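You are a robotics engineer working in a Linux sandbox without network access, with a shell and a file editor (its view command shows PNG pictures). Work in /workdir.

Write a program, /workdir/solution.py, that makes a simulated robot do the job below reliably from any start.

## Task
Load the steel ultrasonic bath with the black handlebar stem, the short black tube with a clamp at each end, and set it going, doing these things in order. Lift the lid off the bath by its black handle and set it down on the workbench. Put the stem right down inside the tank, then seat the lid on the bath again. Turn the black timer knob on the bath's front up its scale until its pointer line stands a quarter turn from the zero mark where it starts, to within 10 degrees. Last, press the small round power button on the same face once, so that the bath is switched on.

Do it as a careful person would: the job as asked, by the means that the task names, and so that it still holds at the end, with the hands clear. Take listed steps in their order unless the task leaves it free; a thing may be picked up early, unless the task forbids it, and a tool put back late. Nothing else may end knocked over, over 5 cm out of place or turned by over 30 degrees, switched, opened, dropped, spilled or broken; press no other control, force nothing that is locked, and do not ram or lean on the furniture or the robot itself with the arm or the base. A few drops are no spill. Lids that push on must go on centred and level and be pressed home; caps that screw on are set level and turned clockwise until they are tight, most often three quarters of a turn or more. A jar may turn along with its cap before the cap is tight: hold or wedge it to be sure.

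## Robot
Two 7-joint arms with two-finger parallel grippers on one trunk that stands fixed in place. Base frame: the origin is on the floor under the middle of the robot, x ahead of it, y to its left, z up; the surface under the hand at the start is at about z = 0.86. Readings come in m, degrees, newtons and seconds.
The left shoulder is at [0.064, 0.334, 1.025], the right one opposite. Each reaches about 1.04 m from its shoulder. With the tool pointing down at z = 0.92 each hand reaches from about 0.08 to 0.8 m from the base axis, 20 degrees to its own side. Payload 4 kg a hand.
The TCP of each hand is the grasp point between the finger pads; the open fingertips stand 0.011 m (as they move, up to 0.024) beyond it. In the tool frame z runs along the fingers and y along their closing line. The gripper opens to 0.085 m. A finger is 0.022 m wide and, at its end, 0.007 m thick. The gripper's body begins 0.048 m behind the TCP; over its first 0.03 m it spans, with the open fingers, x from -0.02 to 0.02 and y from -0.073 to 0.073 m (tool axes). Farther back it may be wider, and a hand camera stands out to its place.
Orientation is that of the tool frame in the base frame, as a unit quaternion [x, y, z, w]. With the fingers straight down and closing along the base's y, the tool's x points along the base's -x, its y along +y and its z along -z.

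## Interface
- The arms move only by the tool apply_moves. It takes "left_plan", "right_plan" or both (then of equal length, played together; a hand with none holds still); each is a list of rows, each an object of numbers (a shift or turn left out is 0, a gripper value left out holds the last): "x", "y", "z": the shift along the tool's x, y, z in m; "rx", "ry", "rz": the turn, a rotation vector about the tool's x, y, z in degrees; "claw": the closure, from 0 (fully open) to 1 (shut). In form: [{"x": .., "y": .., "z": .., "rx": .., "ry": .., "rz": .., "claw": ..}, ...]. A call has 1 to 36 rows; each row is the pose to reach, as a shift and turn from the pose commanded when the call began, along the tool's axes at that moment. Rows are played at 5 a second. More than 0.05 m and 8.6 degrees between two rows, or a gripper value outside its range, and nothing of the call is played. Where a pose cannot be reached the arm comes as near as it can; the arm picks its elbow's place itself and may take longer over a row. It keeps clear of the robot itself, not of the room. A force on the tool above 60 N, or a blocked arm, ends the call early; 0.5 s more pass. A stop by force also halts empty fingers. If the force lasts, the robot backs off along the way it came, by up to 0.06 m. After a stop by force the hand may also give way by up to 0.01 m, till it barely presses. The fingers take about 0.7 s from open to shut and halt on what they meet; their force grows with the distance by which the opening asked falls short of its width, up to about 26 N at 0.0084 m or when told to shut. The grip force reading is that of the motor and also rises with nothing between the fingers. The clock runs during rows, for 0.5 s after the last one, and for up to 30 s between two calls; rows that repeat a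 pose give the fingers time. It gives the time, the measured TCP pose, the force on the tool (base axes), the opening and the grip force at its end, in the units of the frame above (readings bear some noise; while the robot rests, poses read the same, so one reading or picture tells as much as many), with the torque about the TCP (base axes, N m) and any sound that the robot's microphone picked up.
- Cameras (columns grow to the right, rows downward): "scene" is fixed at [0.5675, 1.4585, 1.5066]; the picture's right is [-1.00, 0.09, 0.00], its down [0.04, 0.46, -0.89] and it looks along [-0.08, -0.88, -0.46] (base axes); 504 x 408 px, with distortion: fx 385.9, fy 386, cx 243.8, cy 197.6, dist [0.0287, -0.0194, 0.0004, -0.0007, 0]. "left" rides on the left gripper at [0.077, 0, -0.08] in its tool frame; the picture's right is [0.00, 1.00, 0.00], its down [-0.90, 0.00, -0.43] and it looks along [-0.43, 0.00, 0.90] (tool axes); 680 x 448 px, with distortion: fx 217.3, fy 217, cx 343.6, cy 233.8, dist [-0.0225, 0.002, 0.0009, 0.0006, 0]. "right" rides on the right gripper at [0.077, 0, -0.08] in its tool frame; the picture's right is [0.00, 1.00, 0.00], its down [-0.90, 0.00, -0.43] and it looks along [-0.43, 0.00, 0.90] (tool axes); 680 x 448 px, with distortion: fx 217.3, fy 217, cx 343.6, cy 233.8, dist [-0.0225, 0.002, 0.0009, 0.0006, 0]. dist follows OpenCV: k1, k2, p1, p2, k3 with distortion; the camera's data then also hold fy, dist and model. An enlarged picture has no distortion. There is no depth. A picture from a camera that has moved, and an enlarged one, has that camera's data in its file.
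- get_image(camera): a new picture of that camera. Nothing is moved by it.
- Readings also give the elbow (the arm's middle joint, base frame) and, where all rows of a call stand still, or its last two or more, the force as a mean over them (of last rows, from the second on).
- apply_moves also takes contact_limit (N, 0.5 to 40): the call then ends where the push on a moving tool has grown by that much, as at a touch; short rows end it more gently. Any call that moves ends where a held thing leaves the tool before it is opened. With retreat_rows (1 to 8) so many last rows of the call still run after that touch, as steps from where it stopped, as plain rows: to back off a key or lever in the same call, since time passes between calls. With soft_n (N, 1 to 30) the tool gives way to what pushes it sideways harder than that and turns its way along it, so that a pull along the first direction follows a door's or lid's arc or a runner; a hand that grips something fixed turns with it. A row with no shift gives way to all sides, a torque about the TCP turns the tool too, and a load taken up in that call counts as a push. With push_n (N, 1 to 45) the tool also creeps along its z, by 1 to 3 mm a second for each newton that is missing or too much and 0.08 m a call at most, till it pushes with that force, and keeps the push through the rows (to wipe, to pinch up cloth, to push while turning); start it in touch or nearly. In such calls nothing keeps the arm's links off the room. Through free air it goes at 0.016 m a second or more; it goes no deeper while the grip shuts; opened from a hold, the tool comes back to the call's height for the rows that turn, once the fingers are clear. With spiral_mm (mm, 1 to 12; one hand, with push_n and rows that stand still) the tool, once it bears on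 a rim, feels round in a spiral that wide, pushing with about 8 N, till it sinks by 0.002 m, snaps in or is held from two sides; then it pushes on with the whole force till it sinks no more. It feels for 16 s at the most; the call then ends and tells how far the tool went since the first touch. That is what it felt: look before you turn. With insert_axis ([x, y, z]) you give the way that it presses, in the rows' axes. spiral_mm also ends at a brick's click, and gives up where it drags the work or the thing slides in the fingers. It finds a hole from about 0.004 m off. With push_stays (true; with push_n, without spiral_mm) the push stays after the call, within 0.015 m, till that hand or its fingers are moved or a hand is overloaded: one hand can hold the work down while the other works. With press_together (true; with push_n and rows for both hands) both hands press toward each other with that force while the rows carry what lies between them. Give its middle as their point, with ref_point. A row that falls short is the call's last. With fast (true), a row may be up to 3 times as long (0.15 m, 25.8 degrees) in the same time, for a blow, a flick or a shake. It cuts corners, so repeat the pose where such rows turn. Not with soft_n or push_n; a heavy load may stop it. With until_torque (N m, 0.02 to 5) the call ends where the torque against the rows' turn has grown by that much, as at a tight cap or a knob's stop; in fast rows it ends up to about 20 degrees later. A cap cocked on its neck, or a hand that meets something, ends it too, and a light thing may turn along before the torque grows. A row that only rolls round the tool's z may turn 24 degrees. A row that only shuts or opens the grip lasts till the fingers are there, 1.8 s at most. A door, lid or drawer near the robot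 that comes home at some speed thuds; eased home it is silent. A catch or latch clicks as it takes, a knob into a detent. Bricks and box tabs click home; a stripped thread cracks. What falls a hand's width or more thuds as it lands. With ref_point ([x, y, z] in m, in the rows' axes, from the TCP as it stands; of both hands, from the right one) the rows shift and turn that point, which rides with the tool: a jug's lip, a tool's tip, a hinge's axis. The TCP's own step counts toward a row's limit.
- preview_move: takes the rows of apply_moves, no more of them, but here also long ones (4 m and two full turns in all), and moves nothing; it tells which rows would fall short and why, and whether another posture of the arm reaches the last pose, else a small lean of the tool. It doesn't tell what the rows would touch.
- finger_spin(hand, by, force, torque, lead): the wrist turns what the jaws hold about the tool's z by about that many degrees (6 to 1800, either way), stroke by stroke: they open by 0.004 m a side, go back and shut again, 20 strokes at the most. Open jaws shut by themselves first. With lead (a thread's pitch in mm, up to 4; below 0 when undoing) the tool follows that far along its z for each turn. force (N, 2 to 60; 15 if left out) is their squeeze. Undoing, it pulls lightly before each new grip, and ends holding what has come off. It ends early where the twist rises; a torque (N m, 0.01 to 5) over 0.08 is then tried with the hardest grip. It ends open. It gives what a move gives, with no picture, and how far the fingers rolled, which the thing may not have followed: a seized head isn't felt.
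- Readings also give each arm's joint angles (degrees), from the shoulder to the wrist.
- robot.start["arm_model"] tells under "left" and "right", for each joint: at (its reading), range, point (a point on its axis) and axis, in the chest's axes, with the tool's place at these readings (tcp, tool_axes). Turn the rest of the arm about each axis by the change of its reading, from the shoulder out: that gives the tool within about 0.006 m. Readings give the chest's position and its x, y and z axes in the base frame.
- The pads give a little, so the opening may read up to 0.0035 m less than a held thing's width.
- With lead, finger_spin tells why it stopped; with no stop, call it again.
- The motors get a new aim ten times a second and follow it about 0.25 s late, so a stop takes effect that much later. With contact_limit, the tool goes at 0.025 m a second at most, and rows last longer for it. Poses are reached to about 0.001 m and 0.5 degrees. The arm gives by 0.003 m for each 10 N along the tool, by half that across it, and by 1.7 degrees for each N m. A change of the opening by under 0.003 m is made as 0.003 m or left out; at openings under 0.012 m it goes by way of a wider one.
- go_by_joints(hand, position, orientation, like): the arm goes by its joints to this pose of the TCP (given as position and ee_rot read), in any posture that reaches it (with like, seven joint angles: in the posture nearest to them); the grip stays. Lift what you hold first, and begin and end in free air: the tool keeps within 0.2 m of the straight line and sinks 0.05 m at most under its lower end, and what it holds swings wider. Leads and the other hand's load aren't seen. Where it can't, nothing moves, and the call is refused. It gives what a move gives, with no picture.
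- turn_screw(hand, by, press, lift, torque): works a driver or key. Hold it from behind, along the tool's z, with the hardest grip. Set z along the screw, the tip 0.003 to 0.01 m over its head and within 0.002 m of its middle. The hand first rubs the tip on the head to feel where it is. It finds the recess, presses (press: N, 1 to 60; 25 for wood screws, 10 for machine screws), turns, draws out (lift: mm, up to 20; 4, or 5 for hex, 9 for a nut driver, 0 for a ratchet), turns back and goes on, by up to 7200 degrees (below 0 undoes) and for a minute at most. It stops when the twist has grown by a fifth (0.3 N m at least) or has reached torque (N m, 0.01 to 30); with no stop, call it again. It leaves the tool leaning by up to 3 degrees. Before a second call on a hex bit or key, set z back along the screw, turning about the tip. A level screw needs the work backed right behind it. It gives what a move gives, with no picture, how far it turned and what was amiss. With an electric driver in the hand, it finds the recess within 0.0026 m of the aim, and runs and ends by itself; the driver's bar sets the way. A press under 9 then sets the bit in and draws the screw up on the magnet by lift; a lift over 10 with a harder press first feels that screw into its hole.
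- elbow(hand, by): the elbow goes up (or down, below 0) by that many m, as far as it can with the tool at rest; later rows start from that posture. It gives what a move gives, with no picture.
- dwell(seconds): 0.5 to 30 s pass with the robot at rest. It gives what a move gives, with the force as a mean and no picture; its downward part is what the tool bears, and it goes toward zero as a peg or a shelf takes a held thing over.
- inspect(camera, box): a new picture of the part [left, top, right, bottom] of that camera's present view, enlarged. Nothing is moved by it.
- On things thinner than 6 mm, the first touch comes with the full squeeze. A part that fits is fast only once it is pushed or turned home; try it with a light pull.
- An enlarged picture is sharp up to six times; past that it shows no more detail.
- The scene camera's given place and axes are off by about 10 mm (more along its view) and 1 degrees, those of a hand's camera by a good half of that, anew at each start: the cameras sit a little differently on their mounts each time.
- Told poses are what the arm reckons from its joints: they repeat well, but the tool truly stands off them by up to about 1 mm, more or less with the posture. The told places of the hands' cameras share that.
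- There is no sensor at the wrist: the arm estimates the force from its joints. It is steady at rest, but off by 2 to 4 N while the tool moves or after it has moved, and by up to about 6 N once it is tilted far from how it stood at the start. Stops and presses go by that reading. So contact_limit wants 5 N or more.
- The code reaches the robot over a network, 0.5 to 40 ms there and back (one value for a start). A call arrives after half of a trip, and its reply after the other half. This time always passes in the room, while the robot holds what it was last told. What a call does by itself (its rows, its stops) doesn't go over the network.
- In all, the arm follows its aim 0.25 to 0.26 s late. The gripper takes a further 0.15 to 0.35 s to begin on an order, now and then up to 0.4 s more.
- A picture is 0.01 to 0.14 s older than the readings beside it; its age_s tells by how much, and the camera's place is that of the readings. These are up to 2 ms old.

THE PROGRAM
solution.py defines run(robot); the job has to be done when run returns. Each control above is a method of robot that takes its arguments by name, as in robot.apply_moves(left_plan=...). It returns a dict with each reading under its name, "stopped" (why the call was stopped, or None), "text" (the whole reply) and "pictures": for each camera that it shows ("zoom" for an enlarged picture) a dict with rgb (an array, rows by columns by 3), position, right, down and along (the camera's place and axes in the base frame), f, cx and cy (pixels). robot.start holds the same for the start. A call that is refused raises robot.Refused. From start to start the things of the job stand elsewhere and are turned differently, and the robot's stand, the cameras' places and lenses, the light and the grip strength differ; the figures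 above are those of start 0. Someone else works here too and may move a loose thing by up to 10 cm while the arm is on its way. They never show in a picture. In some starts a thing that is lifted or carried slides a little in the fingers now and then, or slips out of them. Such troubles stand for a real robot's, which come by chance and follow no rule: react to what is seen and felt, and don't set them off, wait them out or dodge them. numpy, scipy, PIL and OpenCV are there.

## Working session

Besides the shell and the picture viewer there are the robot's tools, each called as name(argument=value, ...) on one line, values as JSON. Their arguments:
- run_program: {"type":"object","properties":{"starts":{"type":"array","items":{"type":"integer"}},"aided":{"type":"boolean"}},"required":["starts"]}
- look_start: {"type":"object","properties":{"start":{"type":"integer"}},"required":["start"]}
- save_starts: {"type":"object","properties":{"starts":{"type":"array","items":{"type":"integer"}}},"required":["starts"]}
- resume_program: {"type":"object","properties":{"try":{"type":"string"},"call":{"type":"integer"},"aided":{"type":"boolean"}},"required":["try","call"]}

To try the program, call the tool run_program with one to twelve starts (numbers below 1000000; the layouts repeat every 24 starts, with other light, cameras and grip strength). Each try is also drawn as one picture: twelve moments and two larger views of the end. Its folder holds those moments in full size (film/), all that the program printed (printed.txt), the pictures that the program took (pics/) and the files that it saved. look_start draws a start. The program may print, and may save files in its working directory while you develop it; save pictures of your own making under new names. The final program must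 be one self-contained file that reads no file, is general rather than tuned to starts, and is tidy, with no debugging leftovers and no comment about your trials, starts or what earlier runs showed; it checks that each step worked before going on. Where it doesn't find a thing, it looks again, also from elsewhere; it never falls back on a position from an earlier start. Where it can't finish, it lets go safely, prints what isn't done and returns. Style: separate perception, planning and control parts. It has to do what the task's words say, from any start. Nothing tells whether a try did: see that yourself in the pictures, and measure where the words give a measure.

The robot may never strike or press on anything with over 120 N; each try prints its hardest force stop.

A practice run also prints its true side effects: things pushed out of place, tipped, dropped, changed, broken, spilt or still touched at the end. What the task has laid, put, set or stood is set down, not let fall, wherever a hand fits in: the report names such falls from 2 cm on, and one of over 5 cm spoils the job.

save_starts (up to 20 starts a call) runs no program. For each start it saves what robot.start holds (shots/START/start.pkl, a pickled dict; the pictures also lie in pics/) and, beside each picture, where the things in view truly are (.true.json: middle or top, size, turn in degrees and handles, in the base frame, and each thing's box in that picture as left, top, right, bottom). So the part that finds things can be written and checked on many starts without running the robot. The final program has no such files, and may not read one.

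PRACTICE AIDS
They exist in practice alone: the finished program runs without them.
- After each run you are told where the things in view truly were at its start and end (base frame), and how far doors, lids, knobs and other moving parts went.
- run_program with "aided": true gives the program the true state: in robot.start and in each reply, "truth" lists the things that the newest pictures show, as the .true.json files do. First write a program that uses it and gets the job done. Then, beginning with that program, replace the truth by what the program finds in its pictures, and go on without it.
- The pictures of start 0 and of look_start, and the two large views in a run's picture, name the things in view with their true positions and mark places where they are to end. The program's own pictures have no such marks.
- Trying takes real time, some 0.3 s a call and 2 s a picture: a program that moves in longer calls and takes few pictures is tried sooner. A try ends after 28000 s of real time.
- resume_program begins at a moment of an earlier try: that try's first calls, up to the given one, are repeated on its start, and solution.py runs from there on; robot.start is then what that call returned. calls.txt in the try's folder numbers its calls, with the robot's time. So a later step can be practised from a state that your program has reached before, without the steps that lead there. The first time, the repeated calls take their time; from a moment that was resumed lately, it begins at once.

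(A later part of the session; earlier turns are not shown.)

```bash
cd /workdir && ls -la . src dev runs 2>/dev/null | head -120 && wc -l src/*.py
```

```text
.:
total 132
drwxr-xr-x 10 agent agent  4096 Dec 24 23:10 .
drwxr-xr-x 22 root  root   4096 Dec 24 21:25 ..
drwxr-xr-x  2 agent agent  4096 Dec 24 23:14 dev
drwxr-xr-x  2 agent agent  4096 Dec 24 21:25 pics
drwxr-xr-x 21 agent agent  4096 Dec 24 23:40 runs
drwxr-xr-x 26 agent agent  4096 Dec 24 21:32 shots
-rw-r--r--  1 agent agent 90707 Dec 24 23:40 solution.py
drwxr-xr-x  2 agent agent  4096 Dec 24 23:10 src
drwxr-xr-x  2 agent agent  4096 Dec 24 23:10 src_v1
drwxr-xr-x  3 agent agent  4096 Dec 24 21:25 start0
drwxr-xr-x  2 agent agent  4096 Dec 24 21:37 view

dev:
total 232
drwxr-xr-x  2 agent agent  4096 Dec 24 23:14 .
drwxr-xr-x 10 agent agent  4096 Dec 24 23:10 ..
-rw-r--r--  1 agent agent 88908 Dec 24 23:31 _all.py
-rw-r--r--  1 agent agent   184 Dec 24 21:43 c18.npy
-rw-r--r--  1 agent agent  3356 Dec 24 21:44 cam0.py
-rw-r--r--  1 agent agent  2582 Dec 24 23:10 common.py
-rw-r--r--  1 agent agent  1560 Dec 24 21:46 kin0.py
-rw-r--r--  1 agent agent   412 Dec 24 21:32 mont.py
-rw-r--r--  1 agent agent   272 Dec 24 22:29 pics.py
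-rw-r--r--  1 agent agent   505 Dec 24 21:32 summ.py
-rw-r--r--  1 agent agent  1121 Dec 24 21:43 t1.py
-rw-r--r--  1 agent agent   951 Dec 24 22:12 t10.py
-rw-r--r--  1 agent agent   880 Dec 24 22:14 t11.py
-rw-r--r--  1 agent agent  1134 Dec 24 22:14 t12.py
-rw-r--r--  1 agent agent  1379 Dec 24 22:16 t13.py
-rw-r--r--  1 agent agent   834 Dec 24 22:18 t14.py
-rw-r--r--  1 agent agent  1597 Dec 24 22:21 t15.py
-rw-r--r--  1 agent agent   789 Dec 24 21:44 t2.py
-rw-r--r--  1 agent agent   821 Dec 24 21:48 t3.py
-rw-r--r--  1 agent agent   421 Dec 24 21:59 t4.py
-rw-r--r--  1 agent agent   366 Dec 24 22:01 t5.py
-rw-r--r--  1 agent agent   109 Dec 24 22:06 t6.py
-rw-r--r--  1 agent agent   761 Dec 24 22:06 t7.py
-rw-r--r--  1 agent agent   537 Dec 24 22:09 t8.py
-rw-r--r--  1 agent agent   322 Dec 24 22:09 t9.py
-rw-r--r--  1 agent agent   360 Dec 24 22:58 t_h.py
-rw-r--r--  1 agent agent   527 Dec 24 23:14 t_p2.py
-rw-r--r--  1 agent agent   553 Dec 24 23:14 t_p3.py
-rw-r--r--  1 agent agent   407 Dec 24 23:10 t_ptr.py
-rw-r--r--  1 agent agent  4250 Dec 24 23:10 tail_log.py
-rw-r--r--  1 agent agent  1232 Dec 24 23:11 tail_resume.py
-rw-r--r--  1 agent agent  1473 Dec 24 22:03 tail_survey.py
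-rw-r--r--  1 agent agent   683 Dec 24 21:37 tile.py
-rw-r--r--  1 agent agent  1221 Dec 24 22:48 x1.py
-rw-r--r--  1 agent agent   567 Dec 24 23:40 x2.py
-rw-r--r--  1 agent agent  2950 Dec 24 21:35 xlib.py

runs:
total 84
drwxr-xr-x 21 agent agent 4096 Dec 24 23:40 .
drwxr-xr-x 10 agent agent 4096 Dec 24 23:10 ..
drwxr-xr-x  4 agent agent 4096 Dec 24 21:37 003_start18
drwxr-xr-x  4 agent agent 4096 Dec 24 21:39 004_start18
drwxr-xr-x  4 agent agent 4096 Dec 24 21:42 005_start18
drwxr-xr-x  4 agent agent 4096 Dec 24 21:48 006_start18
drwxr-xr-x  4 agent agent 4096 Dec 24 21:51 007_start18
drwxr-xr-x  4 agent agent 4096 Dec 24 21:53 008_start18
drwxr-xr-x  4 agent agent 4096 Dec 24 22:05 009_start0
drwxr-xr-x  4 agent agent 4096 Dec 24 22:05 009_start6
drwxr-xr-x  4 agent agent 4096 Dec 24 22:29 010_start0
drwxr-xr-x  4 agent agent 4096 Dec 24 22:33 011_start0
drwxr-xr-x  4 agent agent 4096 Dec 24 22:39 012_start0
drwxr-xr-x  4 agent agent 4096 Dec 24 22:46 013_start19
drwxr-xr-x  4 agent agent 4096 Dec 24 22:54 014_start0
drwxr-xr-x  3 agent agent 4096 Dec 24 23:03 015_start19
drwxr-xr-x  4 agent agent 4096 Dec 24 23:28 016_start0
drwxr-xr-x  4 agent agent 4096 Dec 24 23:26 016_start1
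drwxr-xr-x  4 agent agent 4096 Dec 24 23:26 016_start6
drwxr-xr-x  4 agent agent 4096 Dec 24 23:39 017_start1
drwxr-xr-x  4 agent agent 4096 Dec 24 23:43 018_start6

src:
total 128
drwxr-xr-x  2 agent agent  4096 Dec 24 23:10 .
drwxr-xr-x 10 agent agent  4096 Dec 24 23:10 ..
-rw-r--r--  1 agent agent  4540 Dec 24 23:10 10_base.py
-rw-r--r--  1 agent agent  6722 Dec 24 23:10 20_shapes.py
-rw-r--r--  1 agent agent  5011 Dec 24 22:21 30_view.py
-rw-r--r--  1 agent agent  2984 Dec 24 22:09 35_calib.py
-rw-r--r--  1 agent agent  8795 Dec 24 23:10 40_match.py
-rw-r--r--  1 agent agent  8385 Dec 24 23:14 50_things.py
-rw-r--r--  1 agent agent  4777 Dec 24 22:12 55_room.py
-rw-r--r--  1 agent agent  5173 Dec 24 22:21 60_kin.py
-rw-r--r--  1 agent agent 16191 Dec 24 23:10 65_plan.py
-rw-r--r--  1 agent agent  5433 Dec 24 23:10 70_arm.py
-rw-r--r--  1 agent agent  4426 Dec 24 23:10 75_hand.py
-rw-r--r--  1 agent agent  8595 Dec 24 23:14 78_scout.py
-rw-r--r--  1 agent agent  7876 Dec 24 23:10 80_job.py
  147 src/10_base.py
  140 src/20_shapes.py
  108 src/30_view.py
   56 src/35_calib.py
  177 src/40_match.py
  172 src/50_things.py
   87 src/55_room.py
  101 src/60_kin.py
  315 src/65_plan.py
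  131 src/70_arm.py
   95 src/75_hand.py
  172 src/78_scout.py
  195 src/80_job.py
 1896 total
```

```bash
cd /workdir && cat src/10_base.py src/20_shapes.py src/30_view.py
```

```text
"""Load the ultrasonic bath with the handlebar stem, set its timer and switch it on.

Parts of this file: geometry, shapes, perception, planning, control, the job.
Poses are 4 x 4 matrices (or stacks of them) in the base frame; lengths are in
metres and angles in degrees unless a comment says otherwise.
"""
from collections import namedtuple
from functools import lru_cache
from itertools import combinations, product

import cv2
import numpy as np
from scipy import ndimage
from scipy.optimize import least_squares
from scipy.spatial.transform import Rotation


class Trouble(Exception):
    """A step did not work out."""


class BathMoved(Trouble):
    """The pictures do not show the bath where it was."""


# =============================================================================
# Geometry
# =============================================================================

X, Y, Z = np.eye(3)


def unit(v):
    v = np.asarray(v, float)
    return v / np.maximum(np.linalg.norm(v, axis=-1, keepdims=True), 1e-12)


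def pose(position=(0.0, 0.0, 0.0), rotation=np.eye(3)):
    position, rotation = np.asarray(position, float), np.asarray(rotation, float)
    T = np.zeros(np.broadcast_shapes(position.shape[:-1], rotation.shape[:-2]) + (4, 4))
    T[..., :3, :3], T[..., :3, 3], T[..., 3, 3] = rotation, position, 1.0
    return T


def shift(x=0.0, y=0.0, z=0.0):
    return pose(np.stack(np.broadcast_arrays(x, y, z), -1))


def spin(vectors):
    """The pure turn by these rotation vectors (radians)."""
    vectors = np.asarray(vectors, float)
    matrices = Rotation.from_rotvec(vectors.reshape(-1, 3)).as_matrix()
    return pose(rotation=matrices.reshape(vectors.shape[:-1] + (3, 3)))


def turn(axis, degrees):
    return spin(np.radians(np.asarray(degrees, float))[..., None] * axis)


def flat_pose(x, y, z, yaw):
    return shift(x, y, z) @ turn(Z, yaw)


def inverse(T):
    return np.linalg.inv(T)


def place(T, points):
    """Points (n x 3) of a frame, seen from outside; one set for each pose."""
    return np.asarray(points, float) @ np.swapaxes(T[..., :3, :3], -1, -2) + T[..., None, :3, 3]


def origin(T):
    return T[..., :3, 3]


def rotation_vector(T):
    """The turn of each pose, in radians."""
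    vectors = Rotation.from_matrix(T[..., :3, :3].reshape(-1, 3, 3)).as_rotvec()
    return vectors.reshape(T.shape[:-2] + (3,))


def gap(A, B):
    """Distance and angle between two poses."""
    step = inverse(A) @ B
    return (np.linalg.norm(origin(step), axis=-1),
            np.degrees(np.linalg.norm(rotation_vector(step), axis=-1)))


def displacement(A, B, points):
    """The farthest that any of a thing's points lies apart between two of its poses."""
    return np.linalg.norm(place(A, points) - place(B, points), axis=-1).max()


def bearing(v):
    return np.degrees(np.arctan2(v[..., 1], v[..., 0]))


def yaw_of(T):
    return bearing(T[..., :3, 0])


def tilt_of(T):
    return np.degrees(np.arccos(np.clip(T[..., 2, 2], -1.0, 1.0)))


def wrap(degrees, period=360.0):
    return (degrees + period / 2) % period - period / 2


def raised(T, height):
    return shift(z=height) @ T


def densify(poses, step=0.03, angle=6.0):
    """Evenly spaced poses along straight legs through the given ones."""
    dense = [poses[0]]
    for start, end in zip(poses[:-1], poses[1:]):
        leg = inverse(start) @ end
        distance, degrees = gap(start, end)
        count = max(1, int(np.ceil(max(distance / step, degrees / angle))))
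        share = np.arange(1, count + 1)[:, None] / count
        dense.extend(start @ pose(share * origin(leg)) @ spin(share * rotation_vector(leg)))
    return np.array(dense)


def along(corners, spacing, closed=False):
    """Points along a polyline, no farther apart than the spacing."""
    corners = np.asarray(corners, float)
    if closed:
        corners = np.vstack([corners, corners[:1]])
    legs = [np.linspace(a, b, int(np.ceil(np.linalg.norm(b - a) / spacing)) + 1)[:-1]
            for a, b in zip(corners[:-1], corners[1:])]
    return np.vstack(legs if closed else legs + [corners[-1:]])


def circle(centre, a, b, radius, count):
    angles = np.linspace(0, 2 * np.pi, count, endpoint=False)[:, None]
    return np.asarray(centre) + radius * (np.cos(angles) * a + np.sin(angles) * b)


def box_distance(points, low, high):
    """Signed distance from an upright box."""
    beyond = np.maximum(np.subtract(low, points), np.subtract(points, high))
    return np.linalg.norm(np.maximum(beyond, 0), axis=-1) + np.minimum(beyond.max(-1), 0)


# =============================================================================
# Shapes of the hand and of the things, each in its own frame
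# =============================================================================

BENCH_HEIGHT = 0.86
FULL_OPENING = 0.085
PAD_HALF_WIDTH = 0.011
WRIST_TO_TCP = 0.31

# Bath: origin on the bench under its middle, x to the right along its front, y to its back.
BATH_HALF = np.array([0.135, 0.088])
BATH_FOOT, BATH_TOP = 0.012, 0.180
FRONT = -BATH_HALF[1]
TANK_HALF = np.array([0.107, 0.060])
TANK_FLOOR = 0.060
DIAL_PLATE = (0.0125, 0.0545, 0.012, 0.0535)  # left, right, bottom, top
DISPLAY = (-0.0775, -0.0165, 0.019, 0.0475)
KNOB = np.array([0.0335, FRONT, 0.032])
KNOB_RADIUS, KNOB_LENGTH = 0.011, 0.016
BUTTON = np.array([0.094, FRONT, 0.026])
BUTTON_HEIGHT = 0.005

# Lid: origin in the middle of its underside, x along the handle.
LID_HALF = np.array([0.131, 0.084])
LID_THICKNESS = 0.003
HANDLE_HEIGHT, HANDLE_HALF_LENGTH, HANDLE_RADIUS = 0.026, 0.0375, 0.0042
HANDLE_CORNERS = [(side * x, 0.0, z) for side in (-1, 1) for x, z in (
    (HANDLE_HALF_LENGTH, 0.005), (HANDLE_HALF_LENGTH, 0.015), (0.0343, 0.0228), (0.0265, HANDLE_HEIGHT))[::-side]]
HANDLE_PARTS = tuple((a, b, HANDLE_RADIUS) for a, b in zip(HANDLE_CORNERS[:-1], HANDLE_CORNERS[1:]))

# Stem: origin in its middle, x towards the handlebar clamp, z along the steerer clamp.
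# Each part is a cylinder: one end, the other end, radius.
STEM_PARTS = (
    ((-0.050, 0.0, 0.0), (0.054, 0.0, 0.0), 0.0155),
    ((-0.0505, 0.0, -0.020), (-0.0505, 0.0, 0.020), 0.0152),
    ((0.054, -0.019, 0.0), (0.054, 0.019, 0.0), 0.017),
    ((-0.068, -0.012, 0.011), (-0.068, 0.008, 0.011), 0.004),
    ((-0.068, -0.012, -0.011), (-0.068, 0.008, -0.011), 0.004),
) + tuple(((0.044, y, z), (0.070, y, z), 0.0045) for y in (-0.014, 0.014) for z in (-0.0165, 0.0165))


def finger_swing(opening):
    """How far the finger links have swung from fully open, in radians."""
    return np.arccos((opening / 2 - 0.0057) / 0.0575) - np.arctan2(0.044, 0.037)


def fingertip(opening):
    """How far the fingertips stand beyond the TCP."""
    swing = finger_swing(opening)
    return 0.011 + 0.037 * np.sin(swing) + 0.044 * (np.cos(swing) - 1)


@lru_cache(maxsize=None)
def hand_parts(opening, spacing=0.005):
    """Surface points of the hand's convex parts, in the tool frame."""
    def slab(outline, half_thickness):
        yz = along(outline, spacing, closed=True)
        return np.vstack([np.c_[np.full(len(yz), x), yz] for x in (-half_thickness, half_thickness)])

    def link(a, b, radius, half_thickness):
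        ends = np.vstack([circle(end, X[:2], Y[:2], radius, 10) for end in (a, b)])
        return slab(ends[cv2.convexHull(ends.astype(np.float32), returnPoints=False)[:, 0]], half_thickness)

    def block(xz, half_width):
        xz = along(xz, 2 * spacing, closed=True)
        ys = along([[-half_width], [half_width]], 3 * spacing)[:, 0]
        return np.vstack([np.c_[xz[:, 0], np.full(len(xz), y), xz[:, 1]] for y in ys])

    swing, tip, half = finger_swing(opening), fingertip(opening), opening / 2
    joint = (half + 0.0255, tip - 0.051)
    knuckle = (0.0306 + 0.0315 * np.cos(swing) + 0.0061 * np.sin(swing),
               -0.0835 + 0.0315 * np.sin(swing) - 0.0061 * np.cos(swing))
    finger = [
        slab([(half, tip), (half + 0.0075, tip), (half + 0.0075, tip - 0.038), (half, tip - 0.038)],
             PAD_HALF_WIDTH),
        slab([(half + 0.007, tip - 0.005), (half + 0.0135, tip - 0.008), (half + 0.0135, tip - 0.04),
              (half + 0.007, tip - 0.04)], 0.008),
        link((half + 0.0075, tip - 0.0445), joint, 0.006, 0.0135),
        link(joint, knuckle, 0.0062, 0.014),
        link((half + 0.0075, tip - 0.0445), (0.0132, -0.0775), 0.006, 0.0195),
    ]
    palm = slab([(-0.02, -0.048), (0.02, -0.048), (0.042, -0.085), (0.0375, -0.1), (-0.0375, -0.1),
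                 (-0.042, -0.085)], 0.011)
    camera = block([(0.064, -0.094), (0.087, -0.083), (0.099, -0.106), (0.076, -0.118)], 0.016)
    back_box = block([(-0.033, -0.084), (-0.056, -0.084), (-0.056, -0.123), (-0.033, -0.123)], 0.02)
    wrist_housing = block([(0.035, -0.138), (0.082, -0.138), (0.082, -0.172), (0.035, -0.172)], 0.046)
    body = np.vstack([circle((0, 0, z), X, Y, 0.038, 14) for z in np.arange(-0.1, -0.27, -0.02)])
    wrist = np.vstack([circle((0, 0, z), X, Y, 0.05, 12) for z in (-0.28, -0.31, -0.34)])
    return finger + [part * (1, -1, 1) for part in finger] + [palm, camera, back_box, wrist_housing, body, wrist]


def hand_points(opening, spacing=0.005):
    return np.vstack(hand_parts(round(opening, 3), spacing))


def cylinder_rims(start, end, radius, count=16):
    axis = unit(np.subtract(end, start))
    a = unit(np.cross(axis, X if abs(axis[0]) < 0.9 else Y))
    return np.vstack([circle(centre, a, np.cross(axis, a), radius, count) for centre in (start, end)])


class StemShape:
    """The stem as it lies: rolled about its length, with its middle this high and its steerer end this wide."""

    def __init__(self, roll, height, width):
        self.height, self.width = height, width
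        self.parts = [(*place(turn(X, roll), ends), radius) for *ends, radius in STEM_PARTS]
        tube = [circle((x, 0, 0), Y, Z, STEM_PARTS[0][2], 10) for x in np.arange(-0.03, 0.04, 0.01)]
        self.points = np.vstack([cylinder_rims(*part, count=10) for part in self.parts] + tube)


STEM_SHAPES = (StemShape(0, 0.021, 0.031), StemShape(90, 0.018, 0.040))
Stem = namedtuple("Stem", "pose shape")


def rectangle(half, z):
    return np.array([(sx * half[0], sy * half[1], z) for sx, sy in ((-1, -1), (1, -1), (1, 1), (-1, 1))])


def on_front(left, right, bottom, top):
    return np.array([(left, FRONT, bottom), (right, FRONT, bottom), (right, FRONT, top), (left, FRONT, top)])


def housing_distance(points):
    """Signed distance from the bath's housing with its open tank, in the bath's frame."""
    outer = box_distance(points, (*-BATH_HALF, 0.0), (*BATH_HALF, BATH_TOP))
    from_wall = np.min(TANK_HALF - np.abs(points[..., :2]), axis=-1)
    over_rim = points[..., 2] - BATH_TOP
    inner = np.where(over_rim > 0, np.hypot(from_wall, over_rim), from_wall)
    inner = np.minimum(inner, points[..., 2] - TANK_FLOOR)
    return np.where(from_wall > 0, np.maximum(inner, outer), np.maximum(outer, from_wall))


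def lid_distance(points):
    """Signed distance from the lid with its handle, in the lid's frame."""
    plate = box_distance(points, (*-LID_HALF, 0.0), (*LID_HALF, LID_THICKNESS))
    reach = (HANDLE_HALF_LENGTH + HANDLE_RADIUS, HANDLE_RADIUS)
    return np.minimum(plate, box_distance(points, (*np.negative(reach), 0.0), (*reach, HANDLE_HEIGHT + HANDLE_RADIUS)))


# =============================================================================
# Perception: pictures
# =============================================================================

class Mount:
    """Where a hand camera truly sits, relative to its told place."""

    def __init__(self):
        self.error = np.eye(4)


class View:
    """One picture of a hand camera, with the means to relate it to space."""

    def __init__(self, picture, mount, tool, opening):
        self.rgb = np.ascontiguousarray(picture["rgb"])
        u, _, vt = np.linalg.svd(np.column_stack([picture[k] for k in ("right", "down", "along")]))
        self.told = pose(picture["position"], u @ vt)
        self.mount = mount
        self.focal = np.array([picture["f"], picture.get("fy", picture["f"])])
        self.centre = np.array([picture["cx"], picture["cy"]])
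        self.distortion = np.array(picture.get("dist", np.zeros(5)), float)
        self.size = np.array(self.rgb.shape[1::-1])
        self.log = np.log(self.rgb.astype(np.float32) + 6.0)
        self.colour = cv2.GaussianBlur(self.log, (0, 0), 0.8)
        self.grey = self.colour.mean(axis=2)
        self.clear = self._clear_of_hand(tool, opening)

    @property
    def camera(self):
        return self.told @ self.mount.error

    @property
    def eye(self):
        return origin(self.camera)

    def _clear_of_hand(self, tool, opening):
        covered = np.zeros(self.grey.shape, np.uint8)
        for part in hand_parts(round(opening, 3))[:11]:
            pixels, depth = self.project(place(tool, part))
            if (depth > 0.01).any():
                hull = cv2.convexHull(np.clip(pixels[depth > 0.01], -4000, 4000).astype(np.int32))
                cv2.fillConvexPoly(covered, hull, 1)
        reach = int(0.05 * self.focal[0])
        return cv2.distanceTransform(1 - covered, cv2.DIST_L2, 3) > reach

    def project(self, points):
        """Pixels and depths of points."""
        camera = self.camera
        local = (points - origin(camera)) @ camera[:3, :3]
        depth = local[..., 2]
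        x, y = (local[..., k] / np.maximum(depth, 1e-3) for k in (0, 1))
        k1, k2, p1, p2, k3 = self.distortion
        r2 = np.minimum(x * x + y * y, 5.0)
        radial = 1 + r2 * (k1 + r2 * (k2 + r2 * k3))
        tangential = x * x + y * y < 5.0
        bent = np.stack([x * radial + tangential * (2 * p1 * x * y + p2 * (r2 + 2 * x * x)),
                         y * radial + tangential * (2 * p2 * x * y + p1 * (r2 + 2 * y * y))], -1)
        return bent * self.focal + self.centre, depth

    def rays(self, pixels):
        """Directions of pixels in the camera's own axes."""
        matrix = np.array([[self.focal[0], 0, self.centre[0]], [0, self.focal[1], self.centre[1]], [0, 0, 1]])
        flat = cv2.undistortPointsIter(np.asarray(pixels, float).reshape(-1, 1, 2), matrix, self.distortion,
                                       None, None, (cv2.TERM_CRITERIA_COUNT, 12, 0))[:, 0]
        return np.c_[flat, np.ones(len(flat))]

    def shows(self, pixels, depth=1.0):
        """Which pixels lie in the picture and are not covered by the hand."""
        inside = np.all((pixels >= 2) & (pixels <= self.size - 3), axis=-1) & (depth > 0.02)
        index = np.clip(np.rint(pixels), 0, self.size - 1).astype(int)
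        return inside & self.clear[index[..., 1], index[..., 0]]

    def look_up(self, image, points):
        """The image's values at points in space, and which of them are in view."""
        pixels, depth = self.project(points)
        return sample(image, pixels), self.shows(pixels, depth)


class Lens:
    """What the camera of the open hand would show from other poses of the tool."""

    def __init__(self, view, tool):
        self.view, self.tool = view, tool
        self.in_tool = origin(inverse(tool) @ view.camera)
        self.depth_in_picture = cv2.distanceTransform(np.pad(view.clear, 1).astype(np.uint8), cv2.DIST_L2, 3)

    def off_centre(self, tools, targets):
        """From 0, where all targets are in the middle of the picture, to 1 and over, where one is at its rim."""
        inside, seen = self.view.look_up(self.depth_in_picture, place(self.tool @ inverse(tools), targets))
        return 1.1 - (inside * seen).min(-1) / self.depth_in_picture.max()


def sample(image, pixels):
    """Bilinear values of an image at pixels of any array shape."""
    flat = np.clip(pixels, -10, 10000).reshape(-1, 2).astype(np.float32)
    count, width = len(flat), 1024
    flat = np.vstack([flat, np.zeros((width - count % width, 2), np.float32)]).reshape(-1, width, 2)
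    values = cv2.remap(image, flat, None, cv2.INTER_LINEAR, borderMode=cv2.BORDER_REPLICATE)
    return values.reshape((-1,) + image.shape[2:])[:count].reshape(pixels.shape[:-1] + image.shape[2:])


def level_grid(low, high, cell, z):
    """Points (nx x ny x 3) of a level grid."""
    xs, ys = (np.arange(a, b, cell) for a, b in zip(low, high))
    return np.stack(np.broadcast_arrays(xs[:, None], ys[None, :], z), -1)
```

```bash
cd /workdir && cat src/35_calib.py src/40_match.py src/50_things.py src/55_room.py
```

```text
# =============================================================================
# Perception: how the hand camera sits on its mount
# =============================================================================

def grain_features(view, bench, radius=0.42, cell=0.0015):
    """Features of the bench's top as seen from straight above: places, descriptors and rays."""
    low = view.eye[:2] - radius
    grid = level_grid(low, low + 2 * radius, cell, bench)
    grey, seen = view.look_up(view.grey, grid)
    image = np.clip(90 * (grey - ndimage.uniform_filter(grey, 41)) * 2 + 128, 0, 255).astype(np.uint8)
    usable = cv2.erode(seen.astype(np.uint8), np.ones((9, 9)))
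    keys, descriptors = cv2.SIFT_create(1500, contrastThreshold=0.02).detectAndCompute(image, usable)
    if len(keys) < 2:
        return None
    points = np.c_[low + cell * np.array([key.pt[::-1] for key in keys]), np.full(len(keys), bench)]
    return points, descriptors, view.rays(view.project(points)[0])


def matched_rays(views, bench):
    """For features seen twice: the told camera pose and the ray, in either picture."""
    features = [(view, grain_features(view, bench)) for view in views]
    matches = []
    for (view_a, a), (view_b, b) in combinations([pair for pair in features if pair[1]], 2):
        near = np.linalg.norm(a[0][:, None] - b[0][None], axis=-1) < 0.035
        for pair in cv2.BFMatcher().knnMatch(a[1], b[1], k=2, mask=near.astype(np.uint8)):
            if len(pair) == 2 and pair[0].distance < 0.65 * pair[1].distance:
                matches.append((view_a.told, a[2][pair[0].queryIdx], view_b.told, b[2][pair[0].trainIdx]))
    return [np.array(column) for column in zip(*matches)]


def calibrate(mount, views):
    """Correct the mount so that the wood grain falls on the same spots in all views. Gives the bench's height."""
    def error_of(values):
        return pose(values[:3]) @ spin(values[3:6])

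    def misses(values, told_a, rays_a, told_b, rays_b):
        spots = []
        for told, rays in ((told_a, rays_a), (told_b, rays_b)):
            camera = told @ error_of(values)
            direction = (camera[:, :3, :3] @ rays[..., None])[..., 0]
            spots.append(origin(camera) + direction * (BENCH_HEIGHT + values[6] - camera[:, 2, 3:]) / direction[:, 2:])
        expected_spread = np.r_[0.005, 0.005, 0.007, 0.01, 0.01, 0.01, 0.0005]
        return np.r_[(spots[0] - spots[1])[:, :2].ravel() * 1000, np.tile(0.3 * values / expected_spread, 100)]

    values = np.zeros(7)
    for scales in ((6, 2), (2, 1)):
        matches = matched_rays(views, BENCH_HEIGHT + values[6])
        if not matches or len(matches[0]) < 100:
            raise Trouble("the pictures show too little of the bench")
        for scale in scales:
            fit = least_squares(misses, values, args=matches, loss="cauchy", f_scale=scale, x_scale=1e-3, max_nfev=20)
            values = fit.x
        mount.error = error_of(values)
    return BENCH_HEIGHT + values[6]


# =============================================================================
# Perception: finding a known shape
# =============================================================================

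Found = namedtuple("Found", "pose score shape", defaults=[None])
NOTHING = Found(np.eye(4), 0.0)
# Edge points of a shape as one camera sees it, each with the edge's direction, its outward
# side, and whether the inward side has to be the darker one.
Edges = namedtuple("Edges", "points tangents outward dark")


def best_of(finds):
    return max(finds, key=lambda found: found.score, default=NOTHING)


def contrast_score(views, poses, dark, light, full=0.6, hidden=0.3):
    """How well, from -1 to 1, each pose puts the dark points on darker pixels than their light partners."""
    total, weight = np.zeros(len(poses)), np.zeros(len(poses))
    inner, outer = place(poses, dark), place(poses, light)
    for view in views:
        low, seen_low = view.look_up(view.grey, inner)
        high, seen_high = view.look_up(view.grey, outer)
        seen = seen_low & seen_high
        total += (np.clip((high - low) / full, -1, 1) * seen).sum(-1)
        weight += seen.sum(-1) + hidden / len(views) * (~seen).sum(-1)
    return total / weight


def dark_spots(views, low, high, cell, z, span):
    """Grid points at height z that are darker than their surroundings in most views that show them."""
    grid = level_grid(low, high, cell, z)
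    votes, shown = np.zeros(grid.shape[:2]), np.zeros(grid.shape[:2])
    for view in views:
        grey, seen = view.look_up(view.grey, grid)
        around = ndimage.maximum_filter(np.where(seen, grey, 0), int(span / cell))
        votes += seen & (grey < around - 0.6)
        shown += seen
    return grid[votes > 0.6 * shown]


def best_distinct(poses, scores, count, apart=0.03):
    kept = []
    for i in np.argsort(-scores)[:200 * count]:
        if all(np.linalg.norm(origin(poses[i]) - origin(poses[j])) > apart for j in kept):
            kept.append(i)
        if len(kept) == count:
            break
    return poses[kept]


def climb(score, start, steps):
    """The best pose near the start, by ever finer level shifts and turns."""
    moves = np.array(list(product((0, -1, 1, -2, 2), repeat=3)), float)
    for length, degrees in steps:
        poses = pose(origin(start) + length * moves * (1, 1, 0)) @ turn(Z, degrees * moves[:, 2]) \
            @ pose(rotation=start[:3, :3])
        scores = score(poses)
        start = poses[np.argmax(scores)]
    return Found(start, float(scores.max()))


def search_level(views, spots, yaws, dark, light, count):
    """The few best places of a shape among the given spots and turns."""
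    if not len(spots):
        return []
    poses = (pose(spots)[:, None] @ turn(Z, yaws)).reshape(-1, 4, 4)
    for stride, keep in ((9, 12000), (3, 2000), (1, 2000)):
        scores = contrast_score(views, poses, dark[::stride], light[::stride])
        order = np.argsort(-scores)[:keep]
        poses, scores = poses[order], scores[order]
    return sorted((climb(lambda near: contrast_score(views, near, dark, light, full=1.0), T,
                         ((0.003, 3.0), (0.0015, 1.5), (0.001, 0.7)))
                   for T in best_distinct(poses, scores, count)), key=lambda found: -found.score)


def straight_edge(a, b, outward, dark, spacing):
    points = along([a, b], spacing)
    return Edges(points, *(np.tile(unit(v), (len(points), 1)) for v in (np.subtract(b, a), outward)),
                 np.full(len(points), dark))


def outline_edges(corners, dark, spacing, sides=(0, 1, 2, 3), inset=0.004):
    """Edges along chosen sides of a rectangle."""
    ends = [(corners[side], corners[(side + 1) % 4]) for side in sides]
    return joined([straight_edge(a + inset * unit(b - a), b - inset * unit(b - a),
                                 (a + b) / 2 - corners.mean(0), dark, spacing) for a, b in ends])


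def silhouette_edges(cylinders, eye, spacing, grain=0.0004):
    """The outline of a dark thing made of cylinders, as seen from the eye."""
    hulls = [cylinder_rims(*cylinder, count=20) for cylinder in cylinders]
    middle = np.vstack(hulls).mean(0)
    ahead = unit(middle - eye)
    right = unit(np.cross(ahead, np.eye(3)[np.argmin(np.abs(ahead))]))
    axes, focal = np.array([right, np.cross(ahead, right), ahead]), np.linalg.norm(middle - eye) / grain

    def flatten(points):
        local = (points - eye) @ axes.T
        return focal * local[:, :2] / np.maximum(local[:, 2:], 0.01), local[:, 2]

    corner = flatten(np.vstack(hulls))[0].min(0) - 12
    mask = np.zeros((np.ptp(flatten(np.vstack(hulls))[0], axis=0)[::-1] + 24).astype(int), np.uint8)
    for hull in hulls:
        cv2.fillConvexPoly(mask, cv2.convexHull(np.rint(flatten(hull)[0] - corner).astype(np.int32)), 1)
    contour = np.vstack(cv2.findContours(mask, cv2.RETR_EXTERNAL, cv2.CHAIN_APPROX_NONE)[0])[::int(spacing / grain), 0]
    slopes = np.gradient(cv2.GaussianBlur(mask.astype(np.float32), (0, 0), 3))
    outward = -unit(np.stack([slope[contour[:, 1], contour[:, 0]] for slope in slopes[::-1]], -1))
    pixels, depths = flatten(np.vstack([np.linspace(*np.split(hull, 2), 12).reshape(-1, 3) for hull in hulls]))
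    depth = depths[np.argmin(np.linalg.norm((contour + corner)[:, None] - pixels, axis=-1), axis=1)]
    points = eye + (np.c_[(contour + corner) / focal, np.ones(len(depth))] * depth[:, None]) @ axes
    return Edges(points, (outward[:, ::-1] * (-1, 1)) @ axes[:2], outward @ axes[:2], np.ones(len(points), bool))


def joined(edge_sets):
    return Edges(*(np.concatenate(part) for part in zip(*edge_sets)))


def find_edges(view, T, edges, reach):
    """For each edge point the strongest step in the picture across the edge, within reach (m).

    Gives which points are in view, which found a step, where (pixels), and the pixel normals.
    """
    pixels, depth = view.project(place(T, edges.points))
    tangent = unit(view.project(place(T, edges.points + 0.001 * edges.tangents))[0] - pixels)
    normal = np.stack([-tangent[:, 1], tangent[:, 0]], -1)
    side = np.sum((view.project(place(T, edges.points + 0.001 * edges.outward))[0] - pixels) * normal, -1)
    normal *= np.where(side < 0, -1, 1)[:, None]
    span = np.maximum(2.0, reach * view.focal[0] / np.maximum(depth, 0.03))
    offsets = np.linspace(-1, 1, 41) * span[:, None]
    line = pixels[:, None] + offsets[..., None] * normal[:, None]
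    step = sum(sample(view.colour, line + k * tangent[:, None] + normal[:, None])
               - sample(view.colour, line + k * tangent[:, None] - normal[:, None]) for k in (-1.5, 0, 1.5)) / 3
    linear = np.exp(sample(view.grey, line))
    strength = np.where(edges.dark[:, None], step.mean(-1), np.sqrt((step ** 2).mean(-1)))
    rank = strength * linear * (1 - 0.4 * np.linspace(-1, 1, 41) ** 2)
    best = np.argmax(rank, axis=1)
    rows = np.arange(len(best))
    seen = view.shows(line[:, 0], depth) & view.shows(line[:, -1], depth)
    hit = seen & (strength[rows, best] > 0.06) & (best > 0) & (best < 40)
    return seen, hit, line[rows, best], normal


def fit_edges(views, start, edges_for, reaches, freedom=(0, 1, 5), tolerance=0.0012, axes=np.eye(3)):
    """Refine a pose till the shape's edges lie on those in the pictures.

    edges_for(eye) gives the edges seen from a point of the shape's frame. freedom lists the
    coordinates that may change: shifts along the axes (0 to 2) and turns about them (3 to 5).
    The score is the share of the edge points in view that end within the tolerance.
    """
    def moved(T, values):
        change = np.zeros(6)
        change[list(freedom)] = values
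        return pose(origin(T) + axes @ change[:3]) @ spin(axes @ change[3:] * 10) @ pose(rotation=T[:3, :3])

    def misses(values, T, matches):
        out = []
        for view, points, pixels, normal in matches:
            predicted, depth = view.project(place(moved(T, values), points))
            out.append(np.sum((predicted - pixels) * normal, -1) * depth / view.focal[0])
        return np.concatenate(out)

    T, score = start, 0.0
    for reach in reaches:
        matches, shown = [], 0
        for view in views:
            edges = edges_for(place(inverse(T), [view.eye])[0])
            seen, hit, pixels, normal = find_edges(view, T, edges, reach)
            matches.append((view, edges.points[hit], pixels[hit], normal[hit]))
            shown += seen.sum()
        if sum(len(match[1]) for match in matches) < 20:
            return Found(T, 0.0)
        fit = least_squares(misses, np.zeros(len(freedom)), args=(T, matches), loss="cauchy",
                            f_scale=reach / 4, x_scale=1e-3, max_nfev=15)
        T, score = moved(T, fit.x), np.sum(np.abs(fit.fun) < tolerance) / shown
    return Found(T, float(score))


# =============================================================================
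# Perception: the bath
# =============================================================================

def bath_probes():
    """Pairs of a black and a steel-coloured point on the bath's front."""
    dark, light = [], []
    for panel in (DIAL_PLATE, DISPLAY):
        rim = outline_edges(on_front(*panel), True, 0.009, sides=(1, 2, 3), inset=0.006)
        dark.append(rim.points - 0.005 * rim.outward)
        light.append(rim.points + 0.006 * rim.outward)
    dark = np.vstack(dark)
    bare = [(x, FRONT, z) for x in np.linspace(-0.12, 0.12, 5) for z in (0.07, 0.11, 0.15)]
    bare += [(x, FRONT, 0.035) for x in (-0.12, -0.1, 0.075, 0.12)]
    return np.vstack([dark, dark[np.arange(len(bare)) * 3 % len(dark)]]), np.vstack(light + [bare])


def bath_edges(eye, is_open):
    edges = [outline_edges(on_front(*DIAL_PLATE), True, 0.002, sides=(1, 2, 3)),
             outline_edges(on_front(*DISPLAY), True, 0.003)]
    if eye[1] > FRONT - 0.04:
        edges = []
    if is_open:
        edges.append(outline_edges(rectangle(TANK_HALF, BATH_TOP), False, 0.005))
    edges.append(outline_edges(rectangle(BATH_HALF, BATH_TOP), False, 0.008, inset=0.012))
    return joined(edges)


def search_bath(views, bench, low, high):
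    """The best match of the bath's front, with its knob between two corners of the bench."""
    dark, light = bath_probes()
    spots = dark_spots(views, low, high, 0.006, bench + KNOB[2], 0.07)
    finds = search_level(views, spots, np.arange(-170, -9, 5.0), dark - KNOB, light - KNOB, 8)
    return Found(finds[0].pose @ pose(-KNOB), finds[0].score) if finds else NOTHING


class Surface:
    """Where a loose thing can lie: the bench round the bath, the tank's floor or the bath's top."""

    def __init__(self, bath, height):
        self.bath, self.height, self.z = bath, height, bath[2, 3] + height

    def dark_spots(self, views, low, high, cell, above, span):
        spots = dark_spots(views, low, high, cell, self.z + above, span)
        half = TANK_HALF if self.height == TANK_FLOOR else BATH_HALF
        over_bath = np.all(np.abs(place(inverse(self.bath), spots)[:, :2]) < half, axis=1)
        return spots[over_bath == (self.height > 0)]


# =============================================================================
# Perception: the stem
# =============================================================================

def stem_probes():
    """Pairs of a point on the stem and one beside it, the same for either way round."""
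    dark = [(x, 0.009 * side, 0) for x in np.linspace(-0.05, 0.05, 7) for side in (-1, 1)]
    light = [(x, 0.03 * side, 0) for x in np.linspace(-0.05, 0.05, 7) for side in (-1, 1)]
    for end, y in product((-1, 1), (-1, 0, 1)):
        dark.append((0.06 * end, 0.007 * y, 0))
        light.append(((0.094 - 0.008 * abs(y)) * end, 0.02 * y, 0))
    order = np.arange(len(dark)) * 7 % len(dark)
    return np.array(dark)[order], np.array(light)[order]


def fit_stem(views, start, shape, reaches=(0.008, 0.004, 0.003), **options):
    found = fit_edges(views, start, lambda eye: silhouette_edges(shape.parts, eye, 0.003), reaches, **options)
    return found._replace(shape=shape)


def search_stem(views, surface, low, high):
    """The stem, lying on the surface between two corners."""
    spots = surface.dark_spots(views, low, high, 0.006, 0.02, 0.07)
    finds = search_level(views, spots, np.arange(0, 180, 10.0), *stem_probes(), 6)
    return best_of(fit_stem(views, raised(find.pose, shape.height - 0.02) @ turn(Z, flip), shape)
                   for find in finds[:2] if find.score > 0.6 for shape, flip in product(STEM_SHAPES, (0, 180)))


def fit_held_stem(view, tool, grip, shape):
    """The stem between the fingers, where it may have slid and swung down."""
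    downward = np.sign((tool @ inverse(grip))[:3, 1] @ tool[:3, 1])
    return best_of(fit_stem([view], tool @ turn(Y, downward * swing) @ inverse(grip), shape,
                            freedom=(0, 1, 2, 4, 5), tolerance=0.0015, axes=tool[:3, :3]) for swing in (0, 10, 20))


def lies_in_tank(stem, bath):
    points = place(inverse(bath) @ stem.pose, stem.shape.points)
    return np.all(np.abs(points[:, :2]) < TANK_HALF + 0.008) and points[:, 2].max() < BATH_TOP - 0.02


# =============================================================================
# Perception: the lid
# =============================================================================

def lid_probes():
    """Pairs of a point on the handle and one on the plate beside it."""
    xs = np.linspace(-0.03, 0.03, 7)
    dark = [(x, 0, 0) for x in xs for _ in (-1, 1)]
    light = [(x, 0.013 * side, 0) for x in xs for side in (-1, 1)]
    for end, y in product((-1, 1), (-1, 0, 1)):
        dark.append((0.03 * end, 0, 0))
        light.append((0.075 * end, 0.012 * y, 0))
    order = np.arange(len(dark)) * 7 % len(dark)
    return np.array(dark)[order], np.array(light)[order]


def handle_edges(eye):
    return silhouette_edges(HANDLE_PARTS, eye, 0.002)


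def lid_edges(eye):
    return joined([handle_edges(eye),
                   outline_edges(rectangle(LID_HALF, LID_THICKNESS), False, 0.006, inset=0.008)])


def plain_steel(view):
    """The pixels that show neither wood nor an edge."""
    edge = ndimage.gaussian_gradient_magnitude(view.grey, 1.5) > 0.025
    return (~wood_mask(view) & ~edge).astype(np.float32)


def fit_lid(view, steel, start):
    """The outline and the handle have to match, with plain steel between them; the handle tells the pose."""
    whole = fit_edges([view], start, lid_edges, (0.012, 0.006, 0.003))
    handle = fit_edges([view], whole.pose, handle_edges, (0.004, 0.002))
    plate = level_grid(0.01 - LID_HALF, LID_HALF - 0.008, 0.008, LID_THICKNESS).reshape(-1, 3)
    plain, seen = view.look_up(steel, place(handle.pose, plate[np.any(np.abs(plate[:, :2]) > (0.055, 0.025), axis=1)]))
    plainness = (plain * seen).sum() / max(seen.sum(), len(seen) / 2)
    return Found(handle.pose, (whole.score + handle.score) / 2 * min(plainness / 0.9, 1) ** 2)


def search_lid(view, surface, low, high):
    """The lid, lying on the surface between two corners."""
    spots = surface.dark_spots([view], low, high, 0.004, HANDLE_HEIGHT, 0.03)
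    finds = search_level([view], spots, np.arange(-180, 0, 6.0), *lid_probes(), 6)
    steel = plain_steel(view)
    return best_of(fit_lid(view, steel, raised(find.pose, -HANDLE_HEIGHT)) for find in finds if find.score > 0.25)


# =============================================================================
# Perception: the timer knob and the display
# =============================================================================

def pointer_angle(view, bath):
    """How far the knob's white line stands clockwise from the zero mark at the top; None if no line shows."""
    across, outward = np.linspace(-0.003, 0.003, 13), np.linspace(0.0045, 0.0095, 6)
    strip = np.stack(np.broadcast_arrays(across, 0.0, outward[:, None]), -1).reshape(-1, 3)
    offsets = np.arange(-0.002, 0.0021, 0.001)
    centres = bath @ pose(KNOB - KNOB_LENGTH * Y) @ shift(offsets[:, None], 0.0, offsets)
    guesses = (centres[:, :, None] @ turn(Y, np.arange(0, 360, 4.0))).reshape(-1, 4, 4)
    grey, seen = view.look_up(view.grey, place(guesses, strip))
    grey = grey.reshape(len(guesses), len(outward), len(across))
    beside = np.maximum(grey[..., 0], grey[..., -1])
    contrast = (grey[..., 5:8].mean(-1) - beside).min(-1) * seen.all(-1)
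    best = np.argmax(contrast)
    if contrast[best] < 0.35:
        return None
    weights = np.maximum(np.exp(grey[best]) - 1.3 * np.exp(beside[best])[:, None], 1e-6)
    drift = np.polyfit(outward, weights @ across / weights.sum(1), 1)[0]
    x, _, z = (inverse(bath) @ guesses[best])[:3, :3] @ (drift, 0, 1)
    return float(wrap(np.degrees(np.arctan2(x, z)) - 135) + 135)


def display_is_lit(view, bath):
    """Whether green letters glow in the display."""
    left, right, bottom, top = DISPLAY
    points = [(x, FRONT, z) for x in np.linspace(left + 0.007, right - 0.007, 48)
              for z in np.linspace(bottom + 0.006, top - 0.006, 16)]
    red, green, _ = view.look_up(view.colour, place(bath, points))[0].T
    glowing = (green > np.percentile(green, 20) + 1.0) & (green > np.log(90)) & (green > red - 0.03)
    return glowing.mean() > 0.06


# =============================================================================
# Perception: free space over the bench
# =============================================================================

def wood_mask(view):
    """The pixels that have the colour of the bench's top."""
    red, green, blue = np.moveaxis(view.colour, 2, 0)
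    yellowness, redness = green - blue, red - green
    warm = view.clear & (yellowness > 0.22) & (view.grey > np.percentile(view.grey, 95) - 1.0)
    if warm.mean() < 0.02:
        return np.zeros(view.grey.shape, bool)
    wood = ((yellowness > 0.55 * np.median(yellowness[warm])) & (redness > -0.03) & (redness < yellowness + 0.12)
            & (view.grey > np.median(view.grey[warm]) - 1.1))
    return view.clear & (cv2.medianBlur(wood.astype(np.uint8), 3) > 0)


def bench_outline(wood):
    """The pixels that have the bench behind them."""
    count, labels, stats, _ = cv2.connectedComponentsWithStats(wood.astype(np.uint8))
    large = (stats[:, cv2.CC_STAT_AREA] > 0.01 * wood.size) & (np.arange(count) > 0)
    outline = np.zeros(wood.shape, np.uint8)
    if large.any():
        cv2.fillConvexPoly(outline, cv2.convexHull(cv2.findNonZero(large[labels].astype(np.uint8))), 1)
    return cv2.erode(outline, np.ones((9, 9)))


class Room:
    """What stands on the bench, carved out of a block of cells by every view that sees wood through them."""

    CELL, FINE, HEIGHT = 0.008, 0.002, 0.26

    def __init__(self, bench, low, high):
        self.bench, self.low, self.high = bench, np.array(low), np.array(high)
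        heights = bench + np.arange(self.CELL / 2, self.HEIGHT, self.CELL)
        self.cells = np.stack([level_grid(low, high, self.CELL, z) for z in heights], 2).astype(np.float32)
        self.doubts = np.zeros(self.cells.shape[:3], np.int16)  # below zero where the cell is known to be free
        self.top = level_grid(low, high, self.FINE, bench)
        self.slants = np.full((2,) + self.top.shape[:2], 1.2, np.float32)  # of the two steepest looks at the top
        self.clean = np.zeros((2,) + self.top.shape[:2], bool)

    def add(self, view):
        wood = wood_mask(view)
        verdict = np.where(cv2.erode(wood.astype(np.uint8), np.ones((3, 3))), -1, bench_outline(wood).astype(int))
        undecided = self.doubts >= 0
        verdicts, seen = view.look_up(verdict.astype(np.float32), self.cells[undecided])
        self.doubts[undecided] = np.where(seen & (verdicts < -0.9), -1, self.doubts[undecided] + (seen & (verdicts > 0)))
        if wood.any():
            self._add_top(view, wood | (view.grey > np.median(view.grey[wood])))

    def _add_top(self, view, wood):
        layers, seen = view.look_up(np.dstack([view.grey, wood.astype(np.float32)]), self.top)
        step = ndimage.morphological_gradient(layers[..., 0], 3)
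        clean = (layers[..., 1] > 0.5) & (step < 0.33)
        slant = np.linalg.norm(self.top[..., :2] - view.eye[:2], axis=-1) / (view.eye[2] - self.bench)
        slants = np.concatenate([self.slants, np.where(ndimage.binary_erosion(seen), slant, 9.0)[None]])
        order = np.argsort(slants, axis=0, kind="stable")[:2]
        self.slants = np.take_along_axis(slants, order, 0)
        self.clean = np.take_along_axis(np.concatenate([self.clean, clean[None]]), order, 0)

    def leave_out(self, T, low, high):
        """Forget what lies in a box of the frame T: a thing that is reckoned with by its own shape."""
        self.doubts[box_distance(place(inverse(T), self.cells.reshape(-1, 3)), low, high).reshape(self.doubts.shape) < 0] = -1

    def clutter_distance(self):
        """A function that gives the distance of points from the things on the bench."""
        filled = self.doubts >= 2
        labels, _ = ndimage.label(filled, np.ones((3, 3, 3)))
        standing = np.isin(labels, np.unique(labels[:, :, :3])) & filled
        field = (ndimage.distance_transform_edt(~standing) - ndimage.distance_transform_edt(standing)) * self.CELL

        def distance(points):
            index = (points - self.cells[0, 0, 0]) / self.CELL
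            return ndimage.map_coordinates(field, np.moveaxis(index, -1, 0), order=1, mode="constant", cval=0.1)
        return distance

    def bare_distance(self):
        """A function that gives how far points lie inside the bare parts of the bench's top."""
        labels, _ = ndimage.label(~self.clean.all(axis=0), np.ones((3, 3)))
        taken = (labels > 0) & (np.bincount(labels.ravel())[labels] > 25)
        field = ndimage.distance_transform_edt(~taken) * self.FINE

        def distance(points):
            index = (points[..., :2] - self.low) / self.FINE
            return ndimage.map_coordinates(field, np.moveaxis(index, -1, 0), order=0, mode="constant", cval=0.0)
        return distance
```

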